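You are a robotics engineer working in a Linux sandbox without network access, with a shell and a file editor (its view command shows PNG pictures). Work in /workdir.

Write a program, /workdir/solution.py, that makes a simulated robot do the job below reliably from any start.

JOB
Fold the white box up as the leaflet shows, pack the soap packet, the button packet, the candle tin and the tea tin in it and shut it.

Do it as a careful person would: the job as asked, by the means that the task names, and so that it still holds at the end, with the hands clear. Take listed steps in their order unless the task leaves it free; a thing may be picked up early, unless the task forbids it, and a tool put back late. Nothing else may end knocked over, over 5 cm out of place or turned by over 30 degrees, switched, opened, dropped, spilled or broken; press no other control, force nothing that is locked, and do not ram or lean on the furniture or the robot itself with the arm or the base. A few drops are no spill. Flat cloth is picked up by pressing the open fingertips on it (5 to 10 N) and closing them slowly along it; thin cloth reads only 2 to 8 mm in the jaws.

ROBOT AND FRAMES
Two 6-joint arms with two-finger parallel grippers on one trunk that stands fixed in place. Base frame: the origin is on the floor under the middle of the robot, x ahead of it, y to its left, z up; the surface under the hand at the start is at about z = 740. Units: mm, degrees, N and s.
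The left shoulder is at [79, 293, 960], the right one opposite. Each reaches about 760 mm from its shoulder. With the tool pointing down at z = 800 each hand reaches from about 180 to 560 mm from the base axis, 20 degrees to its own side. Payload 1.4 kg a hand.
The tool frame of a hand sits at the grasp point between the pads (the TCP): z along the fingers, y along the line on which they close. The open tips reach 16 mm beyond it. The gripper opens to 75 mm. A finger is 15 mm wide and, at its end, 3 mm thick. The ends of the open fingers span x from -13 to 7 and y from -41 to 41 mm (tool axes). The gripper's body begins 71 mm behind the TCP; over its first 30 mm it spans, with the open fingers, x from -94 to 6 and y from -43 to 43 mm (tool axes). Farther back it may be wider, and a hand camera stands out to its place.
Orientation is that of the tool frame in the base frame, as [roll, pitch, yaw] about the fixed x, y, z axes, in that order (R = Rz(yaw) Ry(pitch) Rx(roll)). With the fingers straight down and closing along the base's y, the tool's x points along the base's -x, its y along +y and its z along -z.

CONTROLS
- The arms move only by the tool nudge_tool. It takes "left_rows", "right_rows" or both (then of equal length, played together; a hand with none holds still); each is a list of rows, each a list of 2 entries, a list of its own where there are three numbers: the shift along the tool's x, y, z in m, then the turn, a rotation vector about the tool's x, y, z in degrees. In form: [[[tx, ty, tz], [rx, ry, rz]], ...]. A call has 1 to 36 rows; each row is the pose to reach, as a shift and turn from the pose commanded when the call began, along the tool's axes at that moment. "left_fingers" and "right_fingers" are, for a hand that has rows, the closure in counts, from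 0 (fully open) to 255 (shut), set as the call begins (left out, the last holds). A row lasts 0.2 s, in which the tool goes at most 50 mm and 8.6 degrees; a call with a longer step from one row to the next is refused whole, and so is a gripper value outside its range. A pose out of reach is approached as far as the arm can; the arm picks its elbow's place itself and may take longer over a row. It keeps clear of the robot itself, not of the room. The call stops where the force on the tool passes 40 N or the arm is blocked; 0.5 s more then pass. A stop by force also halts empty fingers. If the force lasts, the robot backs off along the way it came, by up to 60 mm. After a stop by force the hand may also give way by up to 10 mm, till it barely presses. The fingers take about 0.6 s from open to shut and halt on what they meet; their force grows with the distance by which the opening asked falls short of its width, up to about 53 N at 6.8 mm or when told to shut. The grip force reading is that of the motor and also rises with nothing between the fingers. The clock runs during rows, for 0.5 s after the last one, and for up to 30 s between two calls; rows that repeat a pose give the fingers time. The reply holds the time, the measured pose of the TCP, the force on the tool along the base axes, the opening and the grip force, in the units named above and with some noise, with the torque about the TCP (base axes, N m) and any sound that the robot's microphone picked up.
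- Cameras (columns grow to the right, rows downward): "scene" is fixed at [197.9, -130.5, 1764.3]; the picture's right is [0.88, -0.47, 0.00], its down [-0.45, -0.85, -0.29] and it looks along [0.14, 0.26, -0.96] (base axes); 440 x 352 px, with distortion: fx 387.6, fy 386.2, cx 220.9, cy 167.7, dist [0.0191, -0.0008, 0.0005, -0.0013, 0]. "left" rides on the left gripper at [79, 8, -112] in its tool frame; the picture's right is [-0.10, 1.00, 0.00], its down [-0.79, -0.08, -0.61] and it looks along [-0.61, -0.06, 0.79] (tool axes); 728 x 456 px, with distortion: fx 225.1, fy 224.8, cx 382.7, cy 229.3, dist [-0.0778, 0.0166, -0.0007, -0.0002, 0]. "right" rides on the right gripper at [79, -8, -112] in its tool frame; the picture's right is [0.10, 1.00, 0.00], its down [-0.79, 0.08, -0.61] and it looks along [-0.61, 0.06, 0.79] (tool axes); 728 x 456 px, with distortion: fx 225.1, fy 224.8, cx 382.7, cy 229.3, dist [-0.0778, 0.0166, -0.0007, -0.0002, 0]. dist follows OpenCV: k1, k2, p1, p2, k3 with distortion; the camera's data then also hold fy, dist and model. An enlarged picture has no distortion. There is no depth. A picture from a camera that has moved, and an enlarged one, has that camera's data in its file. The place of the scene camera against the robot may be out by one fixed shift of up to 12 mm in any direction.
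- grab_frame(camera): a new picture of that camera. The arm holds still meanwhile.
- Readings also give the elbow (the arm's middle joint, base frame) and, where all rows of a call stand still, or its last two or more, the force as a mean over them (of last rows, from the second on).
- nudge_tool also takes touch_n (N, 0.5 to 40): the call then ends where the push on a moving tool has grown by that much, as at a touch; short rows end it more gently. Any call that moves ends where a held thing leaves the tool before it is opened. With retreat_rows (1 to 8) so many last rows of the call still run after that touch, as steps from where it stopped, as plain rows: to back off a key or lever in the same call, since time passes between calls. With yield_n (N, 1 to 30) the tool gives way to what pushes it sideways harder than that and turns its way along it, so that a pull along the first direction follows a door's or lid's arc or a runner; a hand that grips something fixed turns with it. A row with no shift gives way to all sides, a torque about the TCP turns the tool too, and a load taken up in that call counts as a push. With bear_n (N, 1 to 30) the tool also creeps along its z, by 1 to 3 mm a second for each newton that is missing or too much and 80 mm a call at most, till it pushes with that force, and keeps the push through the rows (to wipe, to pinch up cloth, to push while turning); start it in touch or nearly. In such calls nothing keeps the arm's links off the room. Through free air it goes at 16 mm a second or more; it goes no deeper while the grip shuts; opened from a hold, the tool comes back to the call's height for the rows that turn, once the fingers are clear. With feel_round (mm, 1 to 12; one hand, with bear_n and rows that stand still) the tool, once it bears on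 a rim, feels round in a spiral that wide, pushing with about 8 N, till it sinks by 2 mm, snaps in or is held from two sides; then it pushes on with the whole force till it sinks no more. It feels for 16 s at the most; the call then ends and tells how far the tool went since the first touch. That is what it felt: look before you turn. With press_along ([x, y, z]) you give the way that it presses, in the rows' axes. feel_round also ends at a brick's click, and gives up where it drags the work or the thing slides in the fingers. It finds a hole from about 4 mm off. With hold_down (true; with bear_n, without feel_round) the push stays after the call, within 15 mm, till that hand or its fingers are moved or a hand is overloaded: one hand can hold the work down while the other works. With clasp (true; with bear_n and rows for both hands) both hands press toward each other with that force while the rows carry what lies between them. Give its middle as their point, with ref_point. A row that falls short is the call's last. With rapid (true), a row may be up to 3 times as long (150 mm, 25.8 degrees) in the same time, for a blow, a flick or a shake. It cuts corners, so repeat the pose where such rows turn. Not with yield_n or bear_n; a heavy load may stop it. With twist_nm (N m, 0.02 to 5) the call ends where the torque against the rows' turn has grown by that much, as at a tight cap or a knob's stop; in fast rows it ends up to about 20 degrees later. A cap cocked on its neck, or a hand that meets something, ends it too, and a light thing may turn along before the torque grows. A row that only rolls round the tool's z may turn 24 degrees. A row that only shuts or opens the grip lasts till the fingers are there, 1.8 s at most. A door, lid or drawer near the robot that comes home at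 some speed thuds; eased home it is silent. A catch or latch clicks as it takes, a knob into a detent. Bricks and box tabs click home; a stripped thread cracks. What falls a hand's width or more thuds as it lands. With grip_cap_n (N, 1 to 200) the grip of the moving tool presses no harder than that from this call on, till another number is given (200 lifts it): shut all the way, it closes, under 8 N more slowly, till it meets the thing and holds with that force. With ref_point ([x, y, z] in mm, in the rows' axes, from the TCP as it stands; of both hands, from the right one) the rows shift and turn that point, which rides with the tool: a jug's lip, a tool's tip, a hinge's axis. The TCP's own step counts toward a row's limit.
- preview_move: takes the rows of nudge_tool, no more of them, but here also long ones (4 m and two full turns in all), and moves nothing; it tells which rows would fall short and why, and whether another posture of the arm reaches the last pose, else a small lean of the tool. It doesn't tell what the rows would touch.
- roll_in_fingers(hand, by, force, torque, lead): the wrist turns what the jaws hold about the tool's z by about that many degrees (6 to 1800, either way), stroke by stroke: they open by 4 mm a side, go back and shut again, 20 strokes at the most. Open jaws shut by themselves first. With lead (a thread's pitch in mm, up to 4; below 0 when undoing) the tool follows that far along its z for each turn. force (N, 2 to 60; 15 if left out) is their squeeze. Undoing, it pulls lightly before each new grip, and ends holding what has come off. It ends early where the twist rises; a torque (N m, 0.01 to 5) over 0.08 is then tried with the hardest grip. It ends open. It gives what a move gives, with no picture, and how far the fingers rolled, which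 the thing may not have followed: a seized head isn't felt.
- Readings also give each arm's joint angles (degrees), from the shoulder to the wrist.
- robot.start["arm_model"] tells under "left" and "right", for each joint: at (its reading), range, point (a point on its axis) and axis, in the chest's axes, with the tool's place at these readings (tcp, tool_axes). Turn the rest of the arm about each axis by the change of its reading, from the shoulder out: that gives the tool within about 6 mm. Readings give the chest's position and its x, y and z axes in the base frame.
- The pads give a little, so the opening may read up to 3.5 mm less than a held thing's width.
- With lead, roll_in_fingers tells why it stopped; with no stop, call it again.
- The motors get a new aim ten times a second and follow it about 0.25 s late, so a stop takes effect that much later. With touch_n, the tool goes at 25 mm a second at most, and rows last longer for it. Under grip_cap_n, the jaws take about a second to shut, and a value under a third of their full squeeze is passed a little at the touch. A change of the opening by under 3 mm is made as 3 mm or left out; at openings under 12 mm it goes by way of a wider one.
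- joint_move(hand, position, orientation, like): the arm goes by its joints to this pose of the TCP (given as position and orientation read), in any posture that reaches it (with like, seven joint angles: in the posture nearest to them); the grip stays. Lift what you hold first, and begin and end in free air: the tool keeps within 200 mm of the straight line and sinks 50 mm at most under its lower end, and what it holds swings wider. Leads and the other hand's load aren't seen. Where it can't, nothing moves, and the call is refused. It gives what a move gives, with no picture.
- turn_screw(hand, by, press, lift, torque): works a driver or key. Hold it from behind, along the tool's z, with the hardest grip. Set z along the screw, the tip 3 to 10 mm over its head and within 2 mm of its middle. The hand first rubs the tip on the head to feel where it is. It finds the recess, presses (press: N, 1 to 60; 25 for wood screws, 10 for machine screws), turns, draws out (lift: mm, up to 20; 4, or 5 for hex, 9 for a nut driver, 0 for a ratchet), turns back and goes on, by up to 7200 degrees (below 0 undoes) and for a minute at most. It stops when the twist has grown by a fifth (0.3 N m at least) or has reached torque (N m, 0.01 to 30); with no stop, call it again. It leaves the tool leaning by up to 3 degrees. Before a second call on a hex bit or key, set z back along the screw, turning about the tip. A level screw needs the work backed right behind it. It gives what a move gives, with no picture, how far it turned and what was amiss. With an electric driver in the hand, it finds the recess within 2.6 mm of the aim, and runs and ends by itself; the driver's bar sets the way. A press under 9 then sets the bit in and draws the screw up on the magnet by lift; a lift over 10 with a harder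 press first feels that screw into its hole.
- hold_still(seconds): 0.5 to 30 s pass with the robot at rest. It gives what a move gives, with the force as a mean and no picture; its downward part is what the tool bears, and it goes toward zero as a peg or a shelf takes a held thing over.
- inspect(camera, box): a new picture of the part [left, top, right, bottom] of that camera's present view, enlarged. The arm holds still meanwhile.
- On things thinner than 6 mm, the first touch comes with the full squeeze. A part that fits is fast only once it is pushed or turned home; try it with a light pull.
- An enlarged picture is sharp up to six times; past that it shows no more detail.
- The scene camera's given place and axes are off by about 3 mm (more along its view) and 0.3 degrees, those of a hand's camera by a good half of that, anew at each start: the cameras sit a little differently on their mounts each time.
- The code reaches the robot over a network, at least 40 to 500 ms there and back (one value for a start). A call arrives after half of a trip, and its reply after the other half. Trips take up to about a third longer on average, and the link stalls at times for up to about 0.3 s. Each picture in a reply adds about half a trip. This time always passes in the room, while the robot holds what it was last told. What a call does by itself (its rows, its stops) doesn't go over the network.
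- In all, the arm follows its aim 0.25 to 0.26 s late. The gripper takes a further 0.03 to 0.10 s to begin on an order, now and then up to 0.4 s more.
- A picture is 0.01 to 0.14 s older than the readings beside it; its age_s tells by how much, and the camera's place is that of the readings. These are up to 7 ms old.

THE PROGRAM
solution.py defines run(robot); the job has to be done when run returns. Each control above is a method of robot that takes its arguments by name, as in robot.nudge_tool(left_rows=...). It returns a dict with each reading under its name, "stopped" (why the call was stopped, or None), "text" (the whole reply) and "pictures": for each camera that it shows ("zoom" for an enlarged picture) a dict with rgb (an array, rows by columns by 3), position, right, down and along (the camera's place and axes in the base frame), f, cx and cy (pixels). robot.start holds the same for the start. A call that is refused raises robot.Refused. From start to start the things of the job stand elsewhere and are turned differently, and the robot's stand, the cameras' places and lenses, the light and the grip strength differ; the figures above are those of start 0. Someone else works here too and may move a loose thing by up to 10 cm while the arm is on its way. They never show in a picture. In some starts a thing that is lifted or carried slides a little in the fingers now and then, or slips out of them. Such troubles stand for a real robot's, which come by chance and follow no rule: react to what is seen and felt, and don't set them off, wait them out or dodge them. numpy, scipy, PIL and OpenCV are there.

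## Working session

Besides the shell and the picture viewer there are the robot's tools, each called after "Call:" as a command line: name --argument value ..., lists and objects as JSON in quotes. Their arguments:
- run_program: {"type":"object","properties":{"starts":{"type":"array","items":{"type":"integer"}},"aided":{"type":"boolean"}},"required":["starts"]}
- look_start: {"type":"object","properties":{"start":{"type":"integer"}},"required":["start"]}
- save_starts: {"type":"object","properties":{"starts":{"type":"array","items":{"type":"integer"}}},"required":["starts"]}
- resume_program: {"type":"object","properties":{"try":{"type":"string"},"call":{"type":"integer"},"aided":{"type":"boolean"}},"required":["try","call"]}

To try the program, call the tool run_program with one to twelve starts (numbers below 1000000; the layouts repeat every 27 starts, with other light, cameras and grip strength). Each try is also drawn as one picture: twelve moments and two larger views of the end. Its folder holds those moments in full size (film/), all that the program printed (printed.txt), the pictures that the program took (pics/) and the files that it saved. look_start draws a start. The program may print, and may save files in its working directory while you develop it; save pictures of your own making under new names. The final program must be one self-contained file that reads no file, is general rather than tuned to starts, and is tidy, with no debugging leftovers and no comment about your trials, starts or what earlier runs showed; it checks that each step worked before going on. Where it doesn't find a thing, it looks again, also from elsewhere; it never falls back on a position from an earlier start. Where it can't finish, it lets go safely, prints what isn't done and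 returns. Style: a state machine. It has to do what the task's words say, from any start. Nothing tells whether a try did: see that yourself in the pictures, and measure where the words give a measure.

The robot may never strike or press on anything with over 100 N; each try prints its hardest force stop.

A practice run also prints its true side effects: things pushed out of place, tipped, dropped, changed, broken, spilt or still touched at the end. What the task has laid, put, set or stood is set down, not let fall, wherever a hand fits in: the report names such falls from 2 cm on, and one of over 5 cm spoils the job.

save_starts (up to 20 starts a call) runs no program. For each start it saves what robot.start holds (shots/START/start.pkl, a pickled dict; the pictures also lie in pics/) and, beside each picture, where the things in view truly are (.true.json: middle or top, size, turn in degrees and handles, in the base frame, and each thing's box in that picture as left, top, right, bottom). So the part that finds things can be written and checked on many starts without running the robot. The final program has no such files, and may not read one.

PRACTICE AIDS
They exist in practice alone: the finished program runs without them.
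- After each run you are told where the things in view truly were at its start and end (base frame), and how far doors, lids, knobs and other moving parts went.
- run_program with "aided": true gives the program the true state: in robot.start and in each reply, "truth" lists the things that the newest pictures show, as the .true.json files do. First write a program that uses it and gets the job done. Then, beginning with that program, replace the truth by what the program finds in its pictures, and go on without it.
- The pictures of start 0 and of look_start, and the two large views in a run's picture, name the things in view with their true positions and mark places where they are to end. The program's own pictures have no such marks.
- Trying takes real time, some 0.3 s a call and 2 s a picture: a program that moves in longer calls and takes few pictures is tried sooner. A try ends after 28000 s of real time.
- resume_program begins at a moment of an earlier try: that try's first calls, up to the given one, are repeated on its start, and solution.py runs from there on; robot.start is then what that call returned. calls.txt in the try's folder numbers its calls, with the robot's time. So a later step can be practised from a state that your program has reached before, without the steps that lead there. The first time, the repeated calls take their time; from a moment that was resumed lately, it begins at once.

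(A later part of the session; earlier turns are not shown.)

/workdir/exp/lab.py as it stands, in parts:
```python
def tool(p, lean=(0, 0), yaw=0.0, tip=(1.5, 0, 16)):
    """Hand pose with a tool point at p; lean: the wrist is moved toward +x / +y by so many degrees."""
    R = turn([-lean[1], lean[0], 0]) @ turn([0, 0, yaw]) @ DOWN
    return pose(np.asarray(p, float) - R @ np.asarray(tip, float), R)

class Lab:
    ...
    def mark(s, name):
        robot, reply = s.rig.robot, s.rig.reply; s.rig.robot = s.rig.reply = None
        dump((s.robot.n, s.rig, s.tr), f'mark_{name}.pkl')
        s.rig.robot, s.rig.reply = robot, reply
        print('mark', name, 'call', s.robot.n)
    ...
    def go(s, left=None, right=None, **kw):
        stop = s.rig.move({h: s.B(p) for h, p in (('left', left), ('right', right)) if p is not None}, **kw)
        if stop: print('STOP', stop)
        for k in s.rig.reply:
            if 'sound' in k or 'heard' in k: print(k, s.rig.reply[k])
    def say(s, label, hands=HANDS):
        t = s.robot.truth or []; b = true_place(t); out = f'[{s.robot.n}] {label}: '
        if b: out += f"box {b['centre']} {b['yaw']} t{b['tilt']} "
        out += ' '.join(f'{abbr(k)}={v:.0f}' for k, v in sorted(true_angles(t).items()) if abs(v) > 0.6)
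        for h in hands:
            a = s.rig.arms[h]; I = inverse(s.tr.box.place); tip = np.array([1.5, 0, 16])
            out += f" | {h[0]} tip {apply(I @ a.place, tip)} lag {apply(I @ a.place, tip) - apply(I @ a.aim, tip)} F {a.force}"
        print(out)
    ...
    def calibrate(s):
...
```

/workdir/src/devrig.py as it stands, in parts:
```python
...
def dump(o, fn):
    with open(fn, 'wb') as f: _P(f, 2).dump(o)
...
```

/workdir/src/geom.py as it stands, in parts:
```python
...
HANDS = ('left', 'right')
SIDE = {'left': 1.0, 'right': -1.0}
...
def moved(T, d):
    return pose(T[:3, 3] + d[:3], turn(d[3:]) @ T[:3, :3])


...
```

```bash
cd /workdir; cat src/view.py src/track.py src/devrig.py exp/lab.py exp/e3.py exp/e4.py tools/mk.py tools/dev.py tools/mont.py
```

```text
# ---------------------------------------------------------------- pictures

class View:
    """A picture with the pose of its camera (x right, y down, z along the view)."""

    def __init__(self, picture):
        self.rgb = picture['rgb']
        axes = np.array([picture['right'], picture['down'], picture['along']]).T
        self.told = pose(picture['position'], Rotation.from_matrix(axes).as_matrix())
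        self.place = self.told.copy()
        self.focal = np.array([picture['f'], picture.get('fy', picture['f'])])
        self.centre = np.array([picture['cx'], picture['cy']])
        self.dist = np.array(picture.get('dist', np.zeros(5)), float)
        self.grey = cv2.GaussianBlur(self.rgb.astype(np.float32).mean(2), (0, 0), 0.7)
        self.hidden = np.zeros(self.grey.shape, np.uint8)

    @property
    def eye(self):
        return self.place[:3, 3]

    def project(self, points, place=None):
        """Pixels of points; NaN for those behind the camera or far outside its view."""
        c = apply(inverse(self.place if place is None else place), points)
        z = np.where(c[..., 2] > 5.0, c[..., 2], np.nan)
        x, y = c[..., 0] / z, c[..., 1] / z
        r2 = x * x + y * y
        r2 = np.where(r2 < 9.0, r2, np.nan)
        k1, k2, p1, p2, k3 = self.dist
        radial = 1 + r2 * (k1 + r2 * (k2 + r2 * k3))
        bent = np.stack([x * radial + 2 * p1 * x * y + p2 * (r2 + 2 * x * x),
                         y * radial + p1 * (r2 + 2 * y * y) + 2 * p2 * x * y], -1)
        return bent * self.focal + self.centre - 0.5

    def rays(self, pixels):
        K = np.array([[self.focal[0], 0, self.centre[0] - 0.5], [0, self.focal[1], self.centre[1] - 0.5], [0, 0, 1]])
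        criteria = (cv2.TERM_CRITERIA_COUNT, 25, 0)
        flat = cv2.undistortPointsIter(np.asarray(pixels, float).reshape(-1, 1, 2), K, self.dist, None, None, criteria)[:, 0]
        return np.c_[flat, np.ones(len(flat))] @ self.place[:3, :3].T

    def on_level(self, pixels, height):
        rays = self.rays(pixels)
        return self.eye + rays * ((height - self.eye[2]) / rays[:, 2:])

    def sample(self, image, pixels, outside=np.nan):
        pixels = np.nan_to_num(pixels, nan=-99.0).astype(np.float32)
        return cv2.remap(image, pixels[..., 0], pixels[..., 1], cv2.INTER_LINEAR, borderValue=(outside,) * 4)

    def hide(self, tool, parts, margin):
        """Leave out the pixels that a hand covers, with a margin in mm."""
        for part in parts:
            middle = part.mean(0)
            corners = apply(tool, part + margin * np.sign(part - middle))
            t = np.linspace(0, 1, 5)[:, None, None, None]
            pixels = self.project((corners[:, None] * t + corners[None] * (1 - t)).reshape(-1, 3))
            pixels = pixels[np.isfinite(pixels[:, 0])]
            if len(pixels) > 2:
                cv2.fillConvexPoly(self.hidden, cv2.convexHull(np.round(pixels).astype(np.int32)), 1)


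def outline_points(box, view):
    """Edge samples that the camera should see: their index, their depth in the card, and whether card lies behind."""
    frames = np.array(list(box.frames()[name] for name in PANELS))[EDGE_INDEX]
    R = frames[:, :3, :3]
    middle = np.einsum('nij,nj->ni', R, np.c_[EDGE_POINT, np.full(len(R), CARD / 2)]) + frames[:, :3, 3]
    out = np.einsum('nij,nj->ni', R[:, :, :2], EDGE_OUT)
    to_eye = view.eye - middle
    depth = CARD / 2 * (1 + np.sign(np.einsum('ni,ni->n', R[:, :, 2], to_eye)))
    points = middle + R[:, :, 2] * (depth - CARD / 2)[:, None]
    along = np.cross(R[:, :, 2], out)
    across = np.cross(along, to_eye)
    across *= (np.sign(np.einsum('ni,ni->n', across, out)) / np.linalg.norm(across, axis=1))[:, None]
    beyond = box.hits(view.eye, points + 1.6 * across)
    distance = np.linalg.norm(to_eye, axis=1)
    bent = np.array([abs(box.angles[c]) > 35 if c else True for c in EDGE_CREASE])
    seen = bent & ((beyond - 1) * distance > 5.0) & ((box.hits(view.eye, points - 0.8 * across) - 1) * distance > -9.0)
    index = np.flatnonzero(seen)
    return index, depth[index], points[index], along[index], across[index], np.isfinite(beyond[index])


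def match_edges(box, view, reach, faint=False):
    """Look across each expected edge, up to reach pixels, for the step from card to what lies behind it."""
    index, depth, points, along, across, on_card = outline_points(box, view)
    pixels = view.project(points)
    keep = np.isfinite(pixels[:, 0]) & (faint | ~on_card)
    index, depth, points, along, across, on_card, pixels = (
        a[keep] for a in (index, depth, points, along, across, on_card, pixels))
    if not len(index):
        return dict(index=index, depth=depth, pixel=pixels, normal=pixels, expected=index)
    tangent = view.project(points + along) - pixels
    normal = np.c_[tangent[:, 1], -tangent[:, 0]]
    normal /= np.linalg.norm(normal, axis=1)[:, None] + 1e-9
    normal *= np.sign(np.einsum('ni,ni->n', normal, view.project(points + across) - pixels))[:, None]
    steps = np.arange(-reach - 2, reach + 2.01, 0.5)
    lines = pixels[:, None] + steps[None, :, None] * normal[:, None]
    level = np.log(view.sample(view.grey, lines) + 4.0)
    level[view.sample(view.hidden, lines, 1) > 0] = np.nan
    drop = np.nan_to_num(level[:, :-4] - level[:, 4:])
    drop = np.where(on_card[:, None], np.abs(drop), drop)
    steps = steps[2:-2]
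    peak = (drop[:, 1:-1] >= drop[:, :-2]) & (drop[:, 1:-1] > drop[:, 2:]) & (drop[:, :-2] != 0) & (drop[:, 2:] != 0)
    merit = np.minimum(drop[:, 1:-1], 0.25) * peak * (1 - 0.5 * (steps[1:-1] / (reach + 1)) ** 2)
    best = merit.argmax(1) + 1
    rows = np.arange(len(best))
    a, b, c = drop[rows, best - 1], drop[rows, best], drop[rows, best + 1]
    offset = steps[best] + 0.25 * (a - c) / np.minimum(a - 2 * b + c, -1e-6)
    free = np.isfinite(level[:, len(steps) // 2 - 1:len(steps) // 2 + 6]).all(1)
    good = (merit[rows, best - 1] > np.where(on_card, 0.04, 0.07)) & free
    return dict(index=index[good], depth=depth[good], pixel=(pixels + offset[:, None] * normal)[good],
                normal=normal[good], expected=index[free])


def edge_errors(box, view, match):
    """For each matched edge sample: its place, how far (pixels) the model lies from it, and that error's gradient."""
    frames = box.frames()
    frames = np.array([frames[name] for name in PANELS])[EDGE_INDEX[match['index']]]
    points = np.einsum('nij,nj->ni', frames[:, :3, :3], np.c_[EDGE_POINT[match['index']], match['depth']]) + frames[:, :3, 3]
    pixels = view.project(points + np.r_[np.zeros((1, 3)), 0.1 * np.eye(3)][:, None])
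    errors = np.nan_to_num(np.einsum('kni,ni->kn', pixels - match['pixel'], match['normal']))
    return points, errors[0], (errors[1:] - errors[0]).T / 0.1


# ---------------------------------------------------------------- following the box

ANCESTORS = np.array([[False] * len(CREASES)] * len(PANELS))
for _row, _name in enumerate(PANELS):
    while _name != 'floor':
        ANCESTORS[_row, CREASES.index(_name)] = True
        _name = PANELS[_name][0]


class Tracker:
    """Fits the box, the arms' errors and the cameras' mounts to pictures, and keeps how sure each of them is.

    The state's parts: the box's shift and turn, its creases, each arm's joint offsets, each camera's mount, each arm's base.
    """
    PLACE, FOLDS = slice(0, 6), slice(6, 6 + len(CREASES))
    JOINTS = {'left': slice(20, 26), 'right': slice(26, 32)}
    MOUNT = {'left': slice(32, 38), 'right': slice(38, 44), 'scene': slice(44, 50)}
    BASE = {'left': slice(50, 56), 'right': slice(56, 62)}
    SIZE = 62
    PLAY = np.array([0.05, 0.05, 0.05, 0.1, 0.1, 0.1])    # degrees of backlash, anew in every picture

    def __init__(self, rig, box):
        self.rig, self.box = rig, box
        self.mounts = {camera: np.eye(4) for camera in self.MOUNT}
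        hand_mount = [1.3, 1.3, 1.3, 0.15, 0.15, 0.15]
        joints, base = [1, 1, 1.5, 2.5, 2.5, 2.5], [8, 4, 3, 0.6, 0.8, 0.01]
        self.spread = np.diag(np.r_[15, 15, 1.0, 0.01, 0.01, 2, np.full(len(CREASES), 0.01), joints, joints,
                                    hand_mount, hand_mount, 7, 7, 7, 0.3, 0.3, 0.3, base, base] ** 2)

    def doubt(self, shift=0.0, spin=0.0, folds=None):
        """The box may have slid or turned, and its creases may have moved, by about so much."""
        self.spread[[0, 1, 5], [0, 1, 5]] += np.array([shift, shift, spin]) ** 2
        for name, degrees in (folds or {}).items():
            k = self.FOLDS.start + CREASES.index(name)
            self.spread[k, k] += degrees ** 2

    def shot(self, camera, picture):
        """A view that knows its camera, with the hands masked out."""
        view = View(picture)
        view.camera = camera
        if camera != 'scene':
            arm = self.rig.arms[camera]
            view.q, view.on_hand = arm.q + arm.slack, inverse(arm.reading) @ view.told
        self.seat(view, np.zeros(6))
        for hand, arm in self.rig.arms.items():
            if hand == camera:
                view.hide(arm.place, gripper_parts(arm.gap), 2.5)
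            else:
                view.hide(arm.place, gripper_parts(arm.gap) + bracket_parts(), 5.0)
                joints = arm.true_chain(arm.q)[1]
                for a, b in ((1, 2), (2, 3), (3, 4)):
                    for p in np.linspace(joints[a], joints[b], 6):
                        view.hide(pose(p), [42.0 * CUBE], 0.0)
        return view

    def seat(self, view, play):
        """Give a view its camera's true pose."""
        if view.camera == 'scene':
            view.place = view.told @ self.mounts['scene']
        else:
            arm = self.rig.arms[view.camera]
            view.tool, view.joints, view.axes = arm.true_chain(view.q + play)
            view.place = view.tool @ view.on_hand @ self.mounts[view.camera]

    def step(self, d):
        angles = {name: self.box.angles[name] + change for name, change in zip(CREASES, d[self.FOLDS])}
        self.box = Box(moved(self.box.place, d[self.PLACE]), angles)
        for hand, arm in self.rig.arms.items():
            arm.offsets = arm.offsets + d[self.JOINTS[hand]]
            shift, spin = d[self.BASE[hand]].reshape(2, 3)
            arm.base = pose(shift) @ about(arm.points[0], spin) @ arm.base
        for camera, part in self.MOUNT.items():
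            self.mounts[camera] = self.mounts[camera] @ moved(np.eye(4), d[part])

    def slopes(self, view, match):
        """The edges' errors, and how they change with the state and with the joints' play."""
        points, errors, gradient = edge_errors(self.box, view, match)

        def turning(centres, axes):
            return np.radians(np.einsum('nki,ki->nk', np.cross(points[:, None] - centres, gradient[:, None]), axes))

        J, play = np.zeros((len(errors), self.SIZE)), np.zeros((len(errors), 6))
        J[:, self.PLACE] = np.c_[gradient, turning(self.box.place[None, :3, 3], np.eye(3))]
        frames = self.box.frames()
        centres = np.array([apply(frames[name], [*PANELS[name][1], CARD / 2]) for name in CREASES])
        axes = np.array([frames[name][:3, :3] @ PANELS[name][2] for name in CREASES])
        J[:, self.FOLDS] = turning(centres, axes) * ANCESTORS[EDGE_INDEX[match['index']]]
        J[:, self.MOUNT[view.camera]] = -np.c_[gradient @ view.place[:3, :3], turning(view.eye[None], view.place[:3, :3].T)]
        if view.camera != 'scene':
            J[:, self.JOINTS[view.camera]] = play = -turning(view.joints, view.axes)
            J[:, self.BASE[view.camera]] = -np.c_[gradient, turning(view.joints[:1], np.eye(3))]
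        return errors, J, play

    def save(self):
        return self.box, self.spread.copy(), dict(self.mounts), [(arm.offsets, arm.base) for arm in self.rig.arms.values()]

    def restore(self, saved):
        self.box, self.spread, self.mounts = saved[0], saved[1].copy(), dict(saved[2])
        for arm, errors in zip(self.rig.arms.values(), saved[3]):
            arm.offsets, arm.base = errors

    def fit(self, views, reaches=(8, 5, 3, 2), faint=False):
        """Bring the state to what the views show. Gives the share of the expected edges that were found in place."""
        size = self.SIZE + 6 * len(views)
        prior = np.diag(np.r_[np.zeros(self.SIZE), np.tile(self.PLAY ** -2, len(views))])
        prior[:self.SIZE, :self.SIZE] = np.linalg.inv(self.spread)
        total = np.zeros(size)
        plays = total[self.SIZE:].reshape(-1, 6)
        for view, play in zip(views, plays):
            self.seat(view, play)
        for reach in reaches:
            matches = [match_edges(self.box, view, reach, faint) for view in views]
            for _ in range(3):
                H, g, fitting = prior.copy(), prior @ total, []
                for k, (view, match) in enumerate(zip(views, matches)):
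                    errors, J, play = self.slopes(view, match)
                    J = np.c_[J, np.zeros((len(J), 6 * k)), play, np.zeros((len(J), 6 * (len(views) - k - 1)))]
                    weight = 1 / (1 + (errors / (0.3 * reach)) ** 2) ** 2 / (0.2 + 0.3 * reach) ** 2
                    H += J.T @ (J * weight[:, None])
                    g += J.T @ (weight * errors)
                    fitting.append(match['index'][np.abs(errors) < 1.2])
                d = -np.linalg.solve(H, g)
                total += d
                self.step(d)
                for view, play in zip(views, plays):
                    self.seat(view, play)
        self.spread = np.linalg.inv(H)[:self.SIZE, :self.SIZE]
        self.found = np.bincount(EDGE_INDEX[np.concatenate(fitting)], minlength=len(PANELS))
        self.expected = np.bincount(EDGE_INDEX[np.concatenate([m['expected'] for m in matches])], minlength=len(PANELS))
        return self.found.sum() / max(self.expected.sum(), 30)


# ---------------------------------------------------------------- development helpers
import pickle, base64
np.set_printoptions(precision=1, suppress=True, linewidth=200)
SHORT = {'wall top': 'rim', 'inner wall': 'inner', 'front wall': 'front', 'back wall': 'back', 'lid flap': 'flap',
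         'left lid wing': 'left wing', 'right lid wing': 'right wing'}
def true_angles(truth):
    return {SHORT.get(t['name'][10:], t['name'][10:]): t['now'] for t in truth if 'now' in t and t['name'].startswith('white box')}
def true_place(truth):
    b = [t for t in truth if t['name'] == 'white box']
    return b[0] if b else None
def abbr(n): return ''.join(w[0] for w in n.split()).upper() if ' ' in n else n
class Counting:
    def __init__(s, robot, n=0):
        s.robot, s.n, s.start, s.Refused, s.truth, s.last = robot, n, robot.start, robot.Refused, robot.start.get('truth'), None
    def __getattr__(s, name):
        def call(**kw):
            s.n += 1
            r = getattr(s.robot, name)(**kw)
            s.truth = r.get('truth'); s.last = r
            return r
        return call

import io
class _P(pickle.Pickler):
    def persistent_id(self, o):
        return o.__name__ if isinstance(o, type) and globals().get(o.__name__) is o and o.__module__ in ('<run_path>', '__main__', 'builtins') and o.__name__[0].isupper() else None
class _U(pickle.Unpickler):
    def persistent_load(self, name): return globals()[name]
def dump(o, fn):
    with open(fn, 'wb') as f: _P(f, 2).dump(o)
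def load(data): return _U(io.BytesIO(data)).load()


def tool(p, lean=(0, 0), yaw=0.0, tip=(1.5, 0, 16)):
    """Hand pose with a tool point at p; lean: the wrist is moved toward +x / +y by so many degrees."""
    R = turn([-lean[1], lean[0], 0]) @ turn([0, 0, yaw]) @ DOWN
    return pose(np.asarray(p, float) - R @ np.asarray(tip, float), R)

class Lab:
    def __init__(s, robot, state=None):
        s.robot = Counting(robot); s.rig = Rig(s.robot); s.shots = []
        if state is None:
            b = true_place(robot.start['truth'])
            s.tr = Tracker(s.rig, Box(pose([*b['centre'][:2], 740], turn([0, 0, b['yaw'] + 90]))))
    @classmethod
    def resume(cls, robot, blob):
        s = cls.__new__(cls); n, s.rig, s.tr = load(base64.b64decode(blob))
        s.robot = s.rig.robot = Counting(robot, n); s.shots = []
        return s
    def mark(s, name):
        robot, reply = s.rig.robot, s.rig.reply; s.rig.robot = s.rig.reply = None
        dump((s.robot.n, s.rig, s.tr), f'mark_{name}.pkl')
        s.rig.robot, s.rig.reply = robot, reply
        print('mark', name, 'call', s.robot.n)
    def B(s, T):
        return [s.tr.box.place @ t for t in T] if isinstance(T, list) else s.tr.box.place @ T
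    def go(s, left=None, right=None, **kw):
        stop = s.rig.move({h: s.B(p) for h, p in (('left', left), ('right', right)) if p is not None}, **kw)
        if stop: print('STOP', stop)
        for k in s.rig.reply:
            if 'sound' in k or 'heard' in k: print(k, s.rig.reply[k])
    def say(s, label, hands=HANDS):
        t = s.robot.truth or []; b = true_place(t); out = f'[{s.robot.n}] {label}: '
        if b: out += f"box {b['centre']} {b['yaw']} t{b['tilt']} "
        out += ' '.join(f'{abbr(k)}={v:.0f}' for k, v in sorted(true_angles(t).items()) if abs(v) > 0.6)
        for h in hands:
            a = s.rig.arms[h]; I = inverse(s.tr.box.place); tip = np.array([1.5, 0, 16])
            out += f" | {h[0]} tip {apply(I @ a.place, tip)} lag {apply(I @ a.place, tip) - apply(I @ a.aim, tip)} F {a.force}"
        print(out)
    def snap(s, cam, at=None, half=70, label=''):
        if at is None:
            pic = s.robot.grab_frame(camera=cam)['pictures'][cam]
        else:
            v = s.last_view(cam); p = s.tr.box.point(*at); c = v.project(p); k = half * v.focal[0] / np.linalg.norm(p - v.eye)
            H, W = v.grey.shape; a = W / H
            c = np.clip(c, [min(k * a, W / 2), min(k, H / 2)], [max(W - k * a, W / 2), max(H - k, H / 2)])
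            box = [max(0, c[0] - k * a), max(0, c[1] - k), min(W, c[0] + k * a), min(H, c[1] + k)]
            pic = s.robot.inspect(camera=cam, box=[int(x) for x in box])['pictures']['zoom']
        return s.tr.shot(cam, pic)
    def last_view(s, cam):
        v = View(s.tr.first[cam] | {'rgb': np.zeros((*s.tr.first[cam]['shape'], 3), np.uint8)})
        v.camera = cam
        if cam != 'scene': v.q, v.on_hand = s.rig.arms[cam].q, s.tr.first[cam]['on_hand']
        s.tr.seat(v, np.zeros(6)); return v
    def calibrate(s):
        s.tr.first = {}
        for cam, pic in s.robot.start['pictures'].items():
            s.tr.first[cam] = {k: v for k, v in pic.items() if k != 'rgb'} | {'shape': pic['rgb'].shape[:2]}
            if cam != 'scene': s.tr.first[cam]['on_hand'] = inverse(s.rig.arms[cam].reading) @ View(pic).told
        P0 = s.tr.spread.copy(); V = []
        y0 = s.tr.box.place[1, 3]
        for k, (p, lean, yaw) in enumerate([((390, 110, 150), (0, 10), 0), ((340, 130, 70), (-10, 35), -45), ((500, 90, 70), (-25, 25), 20),
                                   ((470, 120, 110), (0, 15), -60), ((340, 80, 60), (-25, 20), 10), ((410, 100, 60), (10, 20), -10)]):
            s.rig.move({h: tool(np.array(p) * [1, SIDE[h], 1] + [0, y0, 740], (lean[0], lean[1] * SIDE[h]), yaw * SIDE[h]) for h in HANDS}, dwell=1)
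            for h in HANDS:
                V.append(s.snap(h)); s.tr.fit(V[-1:], (30, 20, 12, 7, 4, 3, 2) if k < 2 else (8, 5, 3, 2))
        s.tr.spread = P0; share = s.tr.fit(V, (3, 2, 2))
        print('calibrated', round(share, 2), s.tr.box.place[:3, 3], turn_of(s.tr.box.place), [(s.rig.arms[h].offsets, s.rig.arms[h].base[:3, 3], s.tr.mounts[h][:3, 3]) for h in HANDS])
def run(robot):
    L=Lab(robot); L.calibrate(); L.mark('cal')
    G=50; tip=(1.5,-G/2,16)
    L.go(left=tool((0,30,40),(0,20)),right=tool((0,-152,30),(0,-20),tip=tip),gaps={'left':0,'right':G})
    L.say('above')
    for z in (10,3,-4,-10): L.go(left=tool((0,30,z),(0,20)),speed=40,dwell=1); L.say(f'left z{z}',['left'])
    for z in (5,0,-3): L.go(right=tool((0,-152,z),(0,-20),tip=tip),speed=40,dwell=1); L.say(f'right z{z}',['right'])
    L.snap('right',(0,-140,0),40)
    for v in (-145,-140,-134): L.go(right=tool((0,v,-3),(0,-20),tip=tip),speed=20,dwell=1); L.say(f'right v{v}',['right'])
    L.snap('right',(0,-140,0),40); L.mark('edge')
    for v,z in ((-134,2),(-134,7),(-132,12),(-130,18),(-125,24)):
        L.go(right=tool((0,v,z),(0,-20),tip=tip),speed=20,dwell=1); L.snap('right',(0,-130,10),50); L.say(f'right v{v} z{z}',['right'])
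def run(robot):
    L=Lab.resume(robot,BLOB)
    L.go(left=tool((0,30,-30),(0,20)),speed=40)
    for G,tilt,push in [(40,12,20)]:
        tip=(1.5,G/2,16)
        P=lambda u,z: tool((u,-117,z),(-tilt,0),90,tip=tip)
        a=L.rig.arms['right']; L.rig.move({'right':pose([0,-25,25])@a.aim},gaps={'right':G})
        L.go(right=[P(-137,20),P(-135,-6)],speed=80,dwell=1)
        L.go(right=P(-126+push,-6),speed=40,dwell=1); L.say(f'G{G} tilt{tilt} push{push} in',['right'])
        for up in (2,6,10,14,18,22,28,35):
            du=60-np.sqrt(60**2-max(0,up-6)**2)
            L.go(right=P(-126+push+du,up),speed=20,dwell=1); L.say(f'    up{up}',['right'])
            if up in(10,22): L.snap('right',(-120,-120,10),40)
        L.mark('up')
        L.go(right=P(-145,25),speed=40,dwell=1); L.say('off',['right']); L.snap('right',(-120,-120,10),40)
        L.robot.hold_still(seconds=5); L.say('wait',[])
# mk.py exp_file [mark_file]: build solution.py for an experiment
import sys,base64,pickle,os
mods=os.environ.get('MODS','geom model view arm track').split()
s=''.join(open(f'/workdir/src/{n}.py').read() for n in mods+['devrig'])+open('/workdir/exp/lab.py').read()+'\n'
if len(sys.argv)>2: s+='BLOB=%r\n'%base64.b64encode(open(sys.argv[2],'rb').read()).decode()
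open('/workdir/solution.py','w').write(s+open(sys.argv[1]).read())
import sys,pickle,glob,json,os
_src=''.join(open(f'/workdir/src/{n}.py').read() for n in os.environ.get('MODS','geom model view arm track devrig').split())
exec(compile(_src,'lib','exec'))
np.set_printoptions(precision=1,suppress=True,linewidth=170)
def read_pose(r,h): return pose(r[h+'_position'],Rotation.from_euler('xyz',r[h+'_orientation'],degrees=True).as_matrix())
def bright(rgb):
    im=rgb[...,::-1].astype(np.float32); return np.ascontiguousarray(np.clip(255*(im/np.percentile(im,99.5))**0.9,0,255).astype(np.uint8))
def overlay(view,box,sc=1.0,hid=True):
    im=cv2.resize(bright(view.rgb),None,fx=sc,fy=sc,interpolation=cv2.INTER_CUBIC)
    if hid:
        cs,_=cv2.findContours(cv2.resize(view.hidden,None,fx=sc,fy=sc),cv2.RETR_LIST,cv2.CHAIN_APPROX_NONE); cv2.drawContours(im,cs,-1,(0,200,200),1)
    o=outline_points(box,view)
    for p,c in zip(view.project(o[2]),o[5]):
        if np.isfinite(p[0]): cv2.circle(im,tuple(np.round(((p+0.5)*sc-0.5)*16).astype(int).tolist()),16,(255,0,0) if c else (0,0,255),-1,cv2.LINE_AA,4)
    return im
def sheet(ims,cols,fn='/workdir/pics/m.png'):
    h=max(i.shape[0] for i in ims); w=max(i.shape[1] for i in ims)
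    out=np.zeros((h*((len(ims)+cols-1)//cols),w*cols,3),np.uint8)
    for k,i in enumerate(ims): out[k//cols*h:k//cols*h+i.shape[0],k%cols*w:k%cols*w+i.shape[1]]=i
    cv2.imwrite(fn,out)
def true_box(truth):
    b=[t for t in truth if t['name']=='white box'][0]
    return Box(pose([*b['centre'][:2],740],turn([0,0,b['yaw']+90])))
import sys,cv2,numpy as np,glob
# usage: mont.py cols scale files...
cols=int(sys.argv[1]); sc=float(sys.argv[2]); fs=sys.argv[3:]
ims=[]
for f in fs:
    im=cv2.imread(f).astype(np.float32); im=np.clip(255*(im/np.percentile(im,99.5))**0.7,0,255).astype(np.uint8)
    im=cv2.resize(im,None,fx=sc,fy=sc,interpolation=cv2.INTER_AREA if sc<1 else cv2.INTER_CUBIC)
    cv2.putText(im,f.split('/')[-1][:-4],(3,14),0,0.5,(0,255,255),1); ims.append(im)
h=max(i.shape[0] for i in ims); w=max(i.shape[1] for i in ims)
out=np.zeros((h*((len(ims)+cols-1)//cols),w*cols,3),np.uint8)
for k,i in enumerate(ims): out[k//cols*h:k//cols*h+i.shape[0],k%cols*w:k%cols*w+i.shape[1]]=i
cv2.imwrite('/workdir/pics/m.png',out)
```

```bash
cd /workdir; ls runs/013_start20 runs/013_start20/pics; cat runs/013_start20/printed.txt; cat runs/013_start20/calls.txt | tail -20
```

```text
runs/013_start20:
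calls.txt
film
film.png
mark_up.pkl
pics
printed.txt
solution.py

runs/013_start20/pics:
039_zoom.json
039_zoom.png
049_zoom.json
049_zoom.png
053_zoom.json
053_zoom.png
059_zoom.json
059_zoom.png
[35] G40 tilt12 push20 in: box [368.0, -49.0, 741.0] -92.0 t0 RS=1 | r tip [-112.9 -118.8    0.3] lag [-26.3  -1.7   2.2] F [-7.4  1.9 11.6]
[36]     up2: box [370.0, -51.0, 741.0] -91.0 t0 RS=1 | r tip [-100.  -122.6    3.2] lag [-13.4  -5.4  -2.9] F [-2.4  0.1  0.4]
[37]     up6: box [371.0, -52.0, 741.0] -91.0 t0 RS=1 | r tip [ -93.2 -120.6    7.3] lag [-6.6 -3.4 -2.9] F [ 0.2 -0.8 -0.4]
[38]     up10: box [371.0, -52.0, 741.0] -91.0 t0 RS=1 | r tip [ -89.5 -117.5   11.7] lag [-3.1 -0.3 -2.5] F [ 0.8  0.7 -1. ]
[40]     up14: box [371.0, -52.0, 741.0] -91.0 t0 RS=1 | r tip [ -88.8 -117.    16.6] lag [-2.7  0.2 -1.5] F [ 0.4  1.2 -0.5]
[41]     up18: box [371.0, -52.0, 741.0] -91.0 t0 RS=1 | r tip [ -88.5 -117.8   19.6] lag [-3.2 -0.6 -2.5] F [-0.5  0.4 -0.3]
[42]     up22: box [371.0, -52.0, 741.0] -91.0 t0 RS=1 | r tip [ -87.  -117.6   23.3] lag [-2.6 -0.4 -2.8] F [-0.1  0.5 -0.5]
[44]     up28: box [371.0, -52.0, 741.0] -91.0 t0 RS=1 | r tip [ -84.7 -118.1   29.9] lag [-2.3 -0.9 -2.3] F [-1.2 -0.2 -0.9]
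[45]     up35: box [371.0, -52.0, 741.0] -91.0 t0 RS=1 | r tip [ -82.2 -118.2   36.8] lag [-3.1 -1.1 -2.3] F [-0.5  0.5 -0.8]
mark up call 45
[46] off: box [371.0, -52.0, 741.0] -91.0 t0 RS=1 | r tip [-125.6 -118.3   28.6] lag [ 0.  -1.1 -0.6] F [ 0.3  0.6 -0.4]
[48] wait: box [371.0, -52.0, 741.0] -91.0 t0 RS=1
29 39.0 s nudge_tool
30 40.5 s nudge_tool
31 40.9 s inspect
32 42.5 s nudge_tool
33 43.7 s nudge_tool
34 48.0 s nudge_tool
35 49.9 s nudge_tool
36 51.5 s nudge_tool
37 53.0 s nudge_tool
38 54.4 s nudge_tool
39 54.8 s inspect
40 56.4 s nudge_tool
41 57.8 s nudge_tool
42 59.3 s nudge_tool
43 59.6 s inspect
44 61.3 s nudge_tool
45 63.0 s nudge_tool
46 65.2 s nudge_tool
47 65.6 s inspect
48 71.6 s hold_still
```

```bash
cd /workdir; python3 tools/mont.py 2 0.7 runs/013_start20/pics/*zoom.png; ls start0/pics; cat shots/20/pics/000_scene.true.json 2>/dev/null | head -c 3000
```

```text
000_left.json
000_left.png
000_right.json
000_right.png
000_scene.json
000_scene.png
{"time_s": 0.0, "things": [{"name": "white box", "centre": [367.0, -48.0, 741.0], "size": [193.0, 138.0, 3.0], "yaw": -92.0, "tilt": 0, "foot_top_z": [740.0, 743.0], "box": [161, 150, 257, 231]}, {"name": "soap packet", "centre": [405.0, 237.0, 749.0], "size": [62.0, 40.0, 19.0], "yaw": 151.0, "tilt": 0, "foot_top_z": [740.0, 759.0]}, {"name": "white box inside", "top": [369.0, -48.0, 743.0], "size": [166.0, 101.0], "yaw": -92.0}, {"name": "button packet", "centre": [279.0, -283.0, 749.0], "size": [56.0, 38.0, 18.0], "yaw": 14.0, "tilt": 0, "foot_top_z": [740.0, 758.0], "box": [298, 169, 324, 197]}, {"name": "candle tin", "centre": [323.0, 162.0, 750.0], "size": [46.0, 46.0, 20.0], "yaw": -76.0, "tilt": 0, "foot_top_z": [740.0, 760.0], "box": [125, 235, 145, 252]}, {"name": "tea tin", "centre": [466.0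, -270.0, 750.0], "size": [44.0, 44.0, 20.0], "yaw": -94.0, "tilt": 0, "foot_top_z": [740.0, 760.0]}, {"name": "white box left front ear", "centre": [277.0, 75.0, 741.0], "handles": [[254.0, 67.0, 741.0]], "moves": "turns", "axis": [0.04, 1.0, 0.0], "pivot": [306.0, 75.0, 741.0], "now": -0.0, "shut_open": [90.0, 0.0], "box": [164, 230, 190, 259]}, {"name": "white box right side", "centre": [363.0, -168.0, 741.0], "moves": "turns", "axis": [-1.0, 0.04, 0.0], "pivot": [364.0, -145.0, 741.0], "now": 0.0, "shut_open": [90.0, 0.0], "box": [236, 144, 273, 200]}, {"name": "white box left side", "centre": [372.0, 72.0, 741.0], "moves": "turns", "axis": [1.0, -0.04, 0.0], "pivot": [371.0, 48.0, 741.0], "now": 0.0, "shut_open": [90.0, 0.0], "box": [150, 180, 182, 237]}, {"name": "white box right front ear", "centre": [268.0, -165.0, 741.0], "handles": [[246.0, -160.0, 741.0]], "moves": "turns", "axis": [0.04, 1.0, 0.0], "pivot": [297.0, -166.0, 741.0], "now": -0.0, "shut_open": [90.0, 0.0], "box": [257, 193, 279, 223]}, {"name": "white box right back ear", "centre": [455.0, -171.0, 741.0], "handles": [[475.0, -168.0, 741.0]], "moves": "turns", "axis": [-0.04, -1.0, 0.0], "pivot": [429.0, -171.0, 741.0], "now": 0.0, "shut_open": [90.0, 0.0], "box": [229, 126, 252, 151]}, {"name": "white box front wall", "centre": [275.0, -45.0, 741.0], "moves": "turns", "axis": [0.04, 1.0, 0.0], "pivot": [298.0, -46.0, 741.0], "now": -0.0, "shut_open": [90.0, 0.0], "box": [182, 201, 265, 250]}, {"name": "white box left back ear", "centre": [464.0, 68.0, 741.0], "handles": [[484.0, 58.0, 741.0]], "moves": "turns", "axis": [-0.04, -1.0, 0.0], "pivot": [437.0, 70.0, 741.0], "now": 0.0, "shut_open": [90.0, 0.0], "box": [141, 160, 162, 181]}, {"name": "white box wall top", "centre": [248.0, -44.0, 741.0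], "moves": "turns", "axis": [0.04, 1.0, 0.0], "pivot": [251.0, -44.0, 741.0], "now": -0.0, "shut_open": [90.0, 0.0], "box": [190, 220, 264, 251]}, {"name": "white box inner wall", "centre": [221.0, -43.0, 741.0], "handles": [[206.0, -42.0, 741.0]], "moves": "turns", "axis": [0.04, 1.0, 0.0], "pivot": [245.0, -44.0, 741.0], "now": -0.0, "shut_open": [90.0, 0.0], "box": [191, 223, 270,
```

View /workdir/pics/m.png

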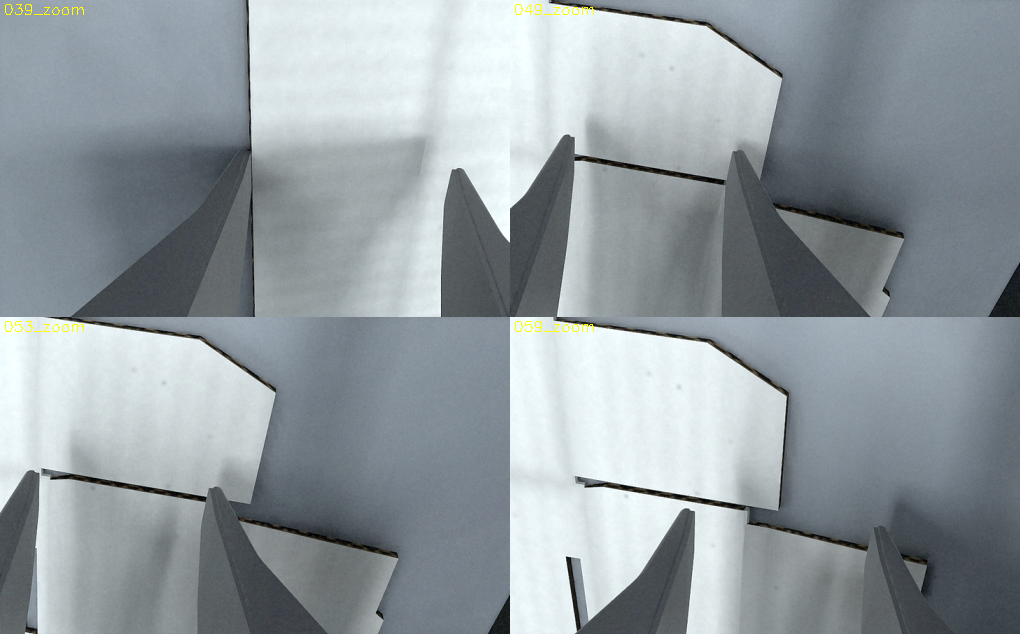

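```bash
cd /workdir
cat > exp/e5.py <<'EOF'
def run(robot):
    L=Lab(robot); L.calibrate(); L.mark('cal')
    log=[]
    def rec(tag):
        for h in HANDS:
            a=L.rig.arms[h]; log.append((tag,h,a.q.copy(),a.told_q.copy(),a.force.copy(),np.array(L.rig.reply[h+'_torque']),L.rig.reply['time_s']))
    rng=np.random.default_rng(0)
    for k in range(14):
        sc=[30,3,10,2,6,30,1][k%7]
        if sc==30: base={h:tool((rng.uniform(-60,60),SIDE[h]*rng.uniform(90,150),rng.uniform(60,100)),(rng.uniform(-25,10),SIDE[h]*rng.uniform(5,30)),rng.uniform(-30,30)) for h in HANDS}
        else: base={h:moved(base[h],np.r_[rng.normal(size=3)*sc,rng.normal(size=3)*sc/4]) for h in HANDS}
        L.go(**base,gaps={'left':0,'right':0},dwell=k%2); rec('free%d'%sc)
    P=lambda du,dv,z,yaw=0: {h:tool((du,SIDE[h]*(180+dv)+ (0 if h=='right' else -130),z),(0,20*SIDE[h]),yaw) for h in HANDS}
    L.go(**P(0,0,30),dwell=1); rec('above')
    for du,dv,z,yaw in [(0,0,5,0),(0,0,-5,0),(0,0,-15,0),(0,0,-25,0),(10,0,-25,0),(-10,0,-25,0),(0,10,-25,0),(0,-10,-25,0),(0,0,-25,10),(0,0,-10,0),(0,0,0,0),(0,0,20,0)]:
        L.go(**P(du,dv,z,yaw),speed=50,dwell=2); rec('press'); L.say(f'{du} {dv} {z}')
    pickle.dump((log,{k:v for k,v in robot.start.items() if k!='pictures'}),open('log.pkl','wb'))
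EOF
python3 tools/mk.py exp/e5.py
```

```text
(no output)
```

Call:
run_program --starts '[20]' --aided true

```text
start 20: the program ran to its end; ended at 69 s after 45 calls; force stops 0; side effects: none; picture: runs/014_start20/film.png
truly, at the start (base frame, mm): white box middle [367.0, -48.0, 741.0], turned -92.0 degrees; soap packet middle [405.0, 237.0, 749.0], turned 151.0 degrees; white box inside top [369.0, -48.0, 743.0], turned -92.0 degrees; button packet middle [279.0, -283.0, 749.0], turned 14.0 degrees; candle tin middle [323.0, 162.0, 750.0], turned -76.0 degrees; tea tin middle [466.0, -270.0, 750.0], turned -94.0 degrees; white box left front ear middle [277.0, 75.0, 741.0], turned to -0.0 degrees (shut 90.0, open 0.0); white box right side middle [363.0, -168.0, 741.0], turned to 0.0 degrees (shut 90.0, open 0.0); white box left side middle [372.0, 72.0, 741.0], turned to 0.0 degrees (shut 90.0, open 0.0); white box right front ear middle [268.0, -165.0, 741.0], turned to -0.0 degrees (shut 90.0, open 0.0); white box right back ear middle [455.0, -171.0, 741.0], turned to 0.0 degrees (shut 90.0, open 0.0); white box front wall middle [275.0, -45.0, 741.0], turned to -0.0 degrees (shut 90.0, open 0.0); white box left back ear middle [464.0, 68.0, 741.0], turned to 0.0 degrees (shut 90.0, open 0.0); white box wall top middle [248.0, -44.0, 741.0], turned to -0.0 degrees (shut 90.0, open 0.0); white box inner wall middle [221.0, -43.0, 741.0], turned to -0.0 degrees (shut 90.0, open 0.0); white box back wall middle [460.0, -52.0, 741.0], turned to -0.0 degrees (shut 90.0, open 0.0)
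truly, at the end (base frame, mm): white box middle [369.0, -56.0, 742.0], turned -92.0 degrees; soap packet middle [405.0, 237.0, 749.0], turned 151.0 degrees; white box inside top [371.0, -56.0, 743.0], turned -92.0 degrees; button packet middle [279.0, -283.0, 749.0], turned 14.0 degrees; candle tin middle [323.0, 162.0, 750.0], turned -76.0 degrees; tea tin middle [466.0, -270.0, 750.0], turned -94.0 degrees; white box right side middle [365.0, -176.0, 742.0], turned to 0.0 degrees (shut 90.0, open 0.0); white box left side middle [374.0, 64.0, 742.0], turned to 0.0 degrees (shut 90.0, open 0.0); white box right back ear middle [457.0, -179.0, 742.0], turned to 0.0 degrees (shut 90.0, open 0.0); white box left back ear middle [466.0, 60.0, 742.0], turned to 0.0 degrees (shut 90.0, open 0.0); white box right front ear middle [270.0, -172.0, 742.0], turned to 0.0 degrees (shut 90.0, open 0.0); white box left front ear middle [279.0, 68.0, 742.0], turned to 0.0 degrees (shut 90.0, open 0.0); white box front wall middle [277.0, -52.0, 742.0], turned to 0.0 degrees (shut 90.0, open 0.0); white box back wall middle [462.0, -60.0, 742.0], turned to -0.0 degrees (shut 90.0, open 0.0); white box wall top middle [250.0, -51.0, 742.0], turned to -0.0 degrees (shut 90.0, open 0.0); white box inner wall middle [223.0, -50.0, 742.0], turned to -0.0 degrees (shut 90.0, open 0.0)
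truly, parts that move: white box left front ear turns from 90 (shut) to 0 (open) degrees: -0 at the start, -0 to -0 on the way, 0 at the end; white box right side turns from 90 (shut) to 0 (open) degrees: 0 at the start, 0 to 0 on the way, 0 at the end; white box left side turns from 90 (shut) to 0 (open) degrees: 0 at the start, 0 to 0 on the way, 0 at the end; white box right front ear turns from 90 (shut) to 0 (open) degrees: -0 at the start, -0 to -0 on the way, 0 at the end; white box right back ear turns from 90 (shut) to 0 (open) degrees: 0 at the start, 0 to 0 on the way, 0 at the end; white box front wall turns from 90 (shut) to 0 (open) degrees: -0 at the start, -0 to -0 on the way, 0 at the end; white box left back ear turns from 90 (shut) to 0 (open) degrees: 0 at the start, 0 to 0 on the way, 0 at the end; white box wall top turns from 90 (shut) to 0 (open) degrees: -0 at the start, -0 to -0 on the way, -0 at the end
calibrated 0.99 [368.3 -48.9 739.7] [-0.  -0.  -2.6] [(array([ 0.5,  0.5,  0. , -3.2,  0.2, -2.1]), array([1.1, 4.5, 1.2]), array([ 0.2, -0.6, -2.8])), (array([-0.4,  0.2,  0.6,  1.6,  0.3,  1.9]), array([17. , -5.7, -2.1]), array([ 1.6,  0.1, -2.5]))]
mark cal call 18
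[34] 0 0 5: box [367.0, -48.0, 741.0] -92.0 t0  | l tip [ 1.4 51.2  6.6] lag [1.3 1.3 1.6] F [-0.4  0.7  1. ] | r tip [   0.3 -180.2    6.2] lag [ 0.5 -0.2  1.2] F [-0.3  0.4  0.6]
[35] 0 0 -5: box [367.0, -48.0, 741.0] -92.0 t0  | l tip [ 1.6 51.5  4. ] lag [1.5 1.6 9. ] F [0.4 1.  3.3] | r tip [   0.2 -180.2   -0.1] lag [ 0.4 -0.2  4.9] F [-1.  -0.8  4.1]
[36] 0 0 -15: box [368.0, -49.0, 741.0] -92.0 t0  | l tip [ 1.3 49.9  3.4] lag [ 1.2 -0.  18.4] F [-1.5  2.1  6.5] | r tip [  -0.1 -179.3   -0.8] lag [ 0.1  0.7 14.2] F [-1.8 -1.2  8.7]
[37] 0 0 -25: box [368.0, -50.0, 741.0] -92.0 t0  | l tip [ 1.7 49.3  3. ] lag [ 1.6 -0.6 28. ] F [-2.   4.6 11.1] | r tip [   0.  -179.    -1.8] lag [ 0.2  1.1 23.2] F [-3.5 -3.5 16.7]
[38] 10 0 -25: box [368.0, -50.0, 741.0] -92.0 t0  | l tip [ 2.  47.8  3. ] lag [-8.1 -2.1 28. ] F [-3.9  4.1 12.4] | r tip [   0.9 -179.1   -1.3] lag [-8.9  0.9 23.7] F [-2.3 -4.1 16. ]
[39] -10 0 -25: box [368.0, -51.0, 741.0] -92.0 t0  | l tip [ 1.5 47.4  3. ] lag [11.4 -2.5 28. ] F [ 1.3  4.9 11.8] | r tip [  -0.4 -179.4   -1.7] lag [ 9.8  0.6 23.3] F [ 0.5 -4.7 16.3]
[40] 0 10 -25: box [368.0, -52.0, 741.0] -92.0 t0  | l tip [ 2.4 47.5  2.5] lag [  2.3 -12.5  27.5] F [-2.3  1.   9. ] | r tip [   0.6 -180.3   -1.8] lag [ 0.8  9.7 23.2] F [-1.8 -1.8 14.4]
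[41] 0 -10 -25: box [370.0, -58.0, 741.0] -92.0 t0  | l tip [ 4.4 40.1  3. ] lag [ 4.2  0.2 28. ] F [-0.8  4.7 10.4] | r tip [   0.3 -178.6   -1.4] lag [ 0.5 -8.6 23.6] F [-1.3 -8.  19.6]
[42] 0 0 -25: box [370.0, -58.0, 741.0] -92.0 t0  | l tip [ 3.8 38.3  3.1] lag [  3.7 -11.6  28.1] F [ 0.   1.3 11.4] | r tip [   0.4 -179.2   -1.4] lag [ 0.6  0.8 23.6] F [-0.1 -4.5 16.3]
[43] 0 0 -10: box [370.0, -58.0, 741.0] -92.0 t0  | l tip [ 4.9 40.4  3.4] lag [ 4.8 -9.5 13.4] F [-0.8 -0.6  3.9] | r tip [   1.3 -178.5   -0.3] lag [1.5 1.5 9.7] F [ 0.1 -1.3  6.5]
[44] 0 0 0: box [369.0, -56.0, 741.0] -92.0 t0  | l tip [ 5.  43.9  4.1] lag [ 4.9 -6.   4. ] F [ 0.8 -2.3  0.6] | r tip [   1.2 -178.7    0.6] lag [1.4 1.3 0.6] F [1.  0.5 0.1]
[45] 0 0 20: box [369.0, -56.0, 742.0] -92.0 t0  | l tip [-0.6 49.4 17.7] lag [-0.7 -0.5 -2.3] F [ 1.8  0.2 -1. ] | r tip [  -1.7 -179.4   17.6] lag [-1.5  0.6 -2.4] F [-0.2  0.2 -1. ]
```

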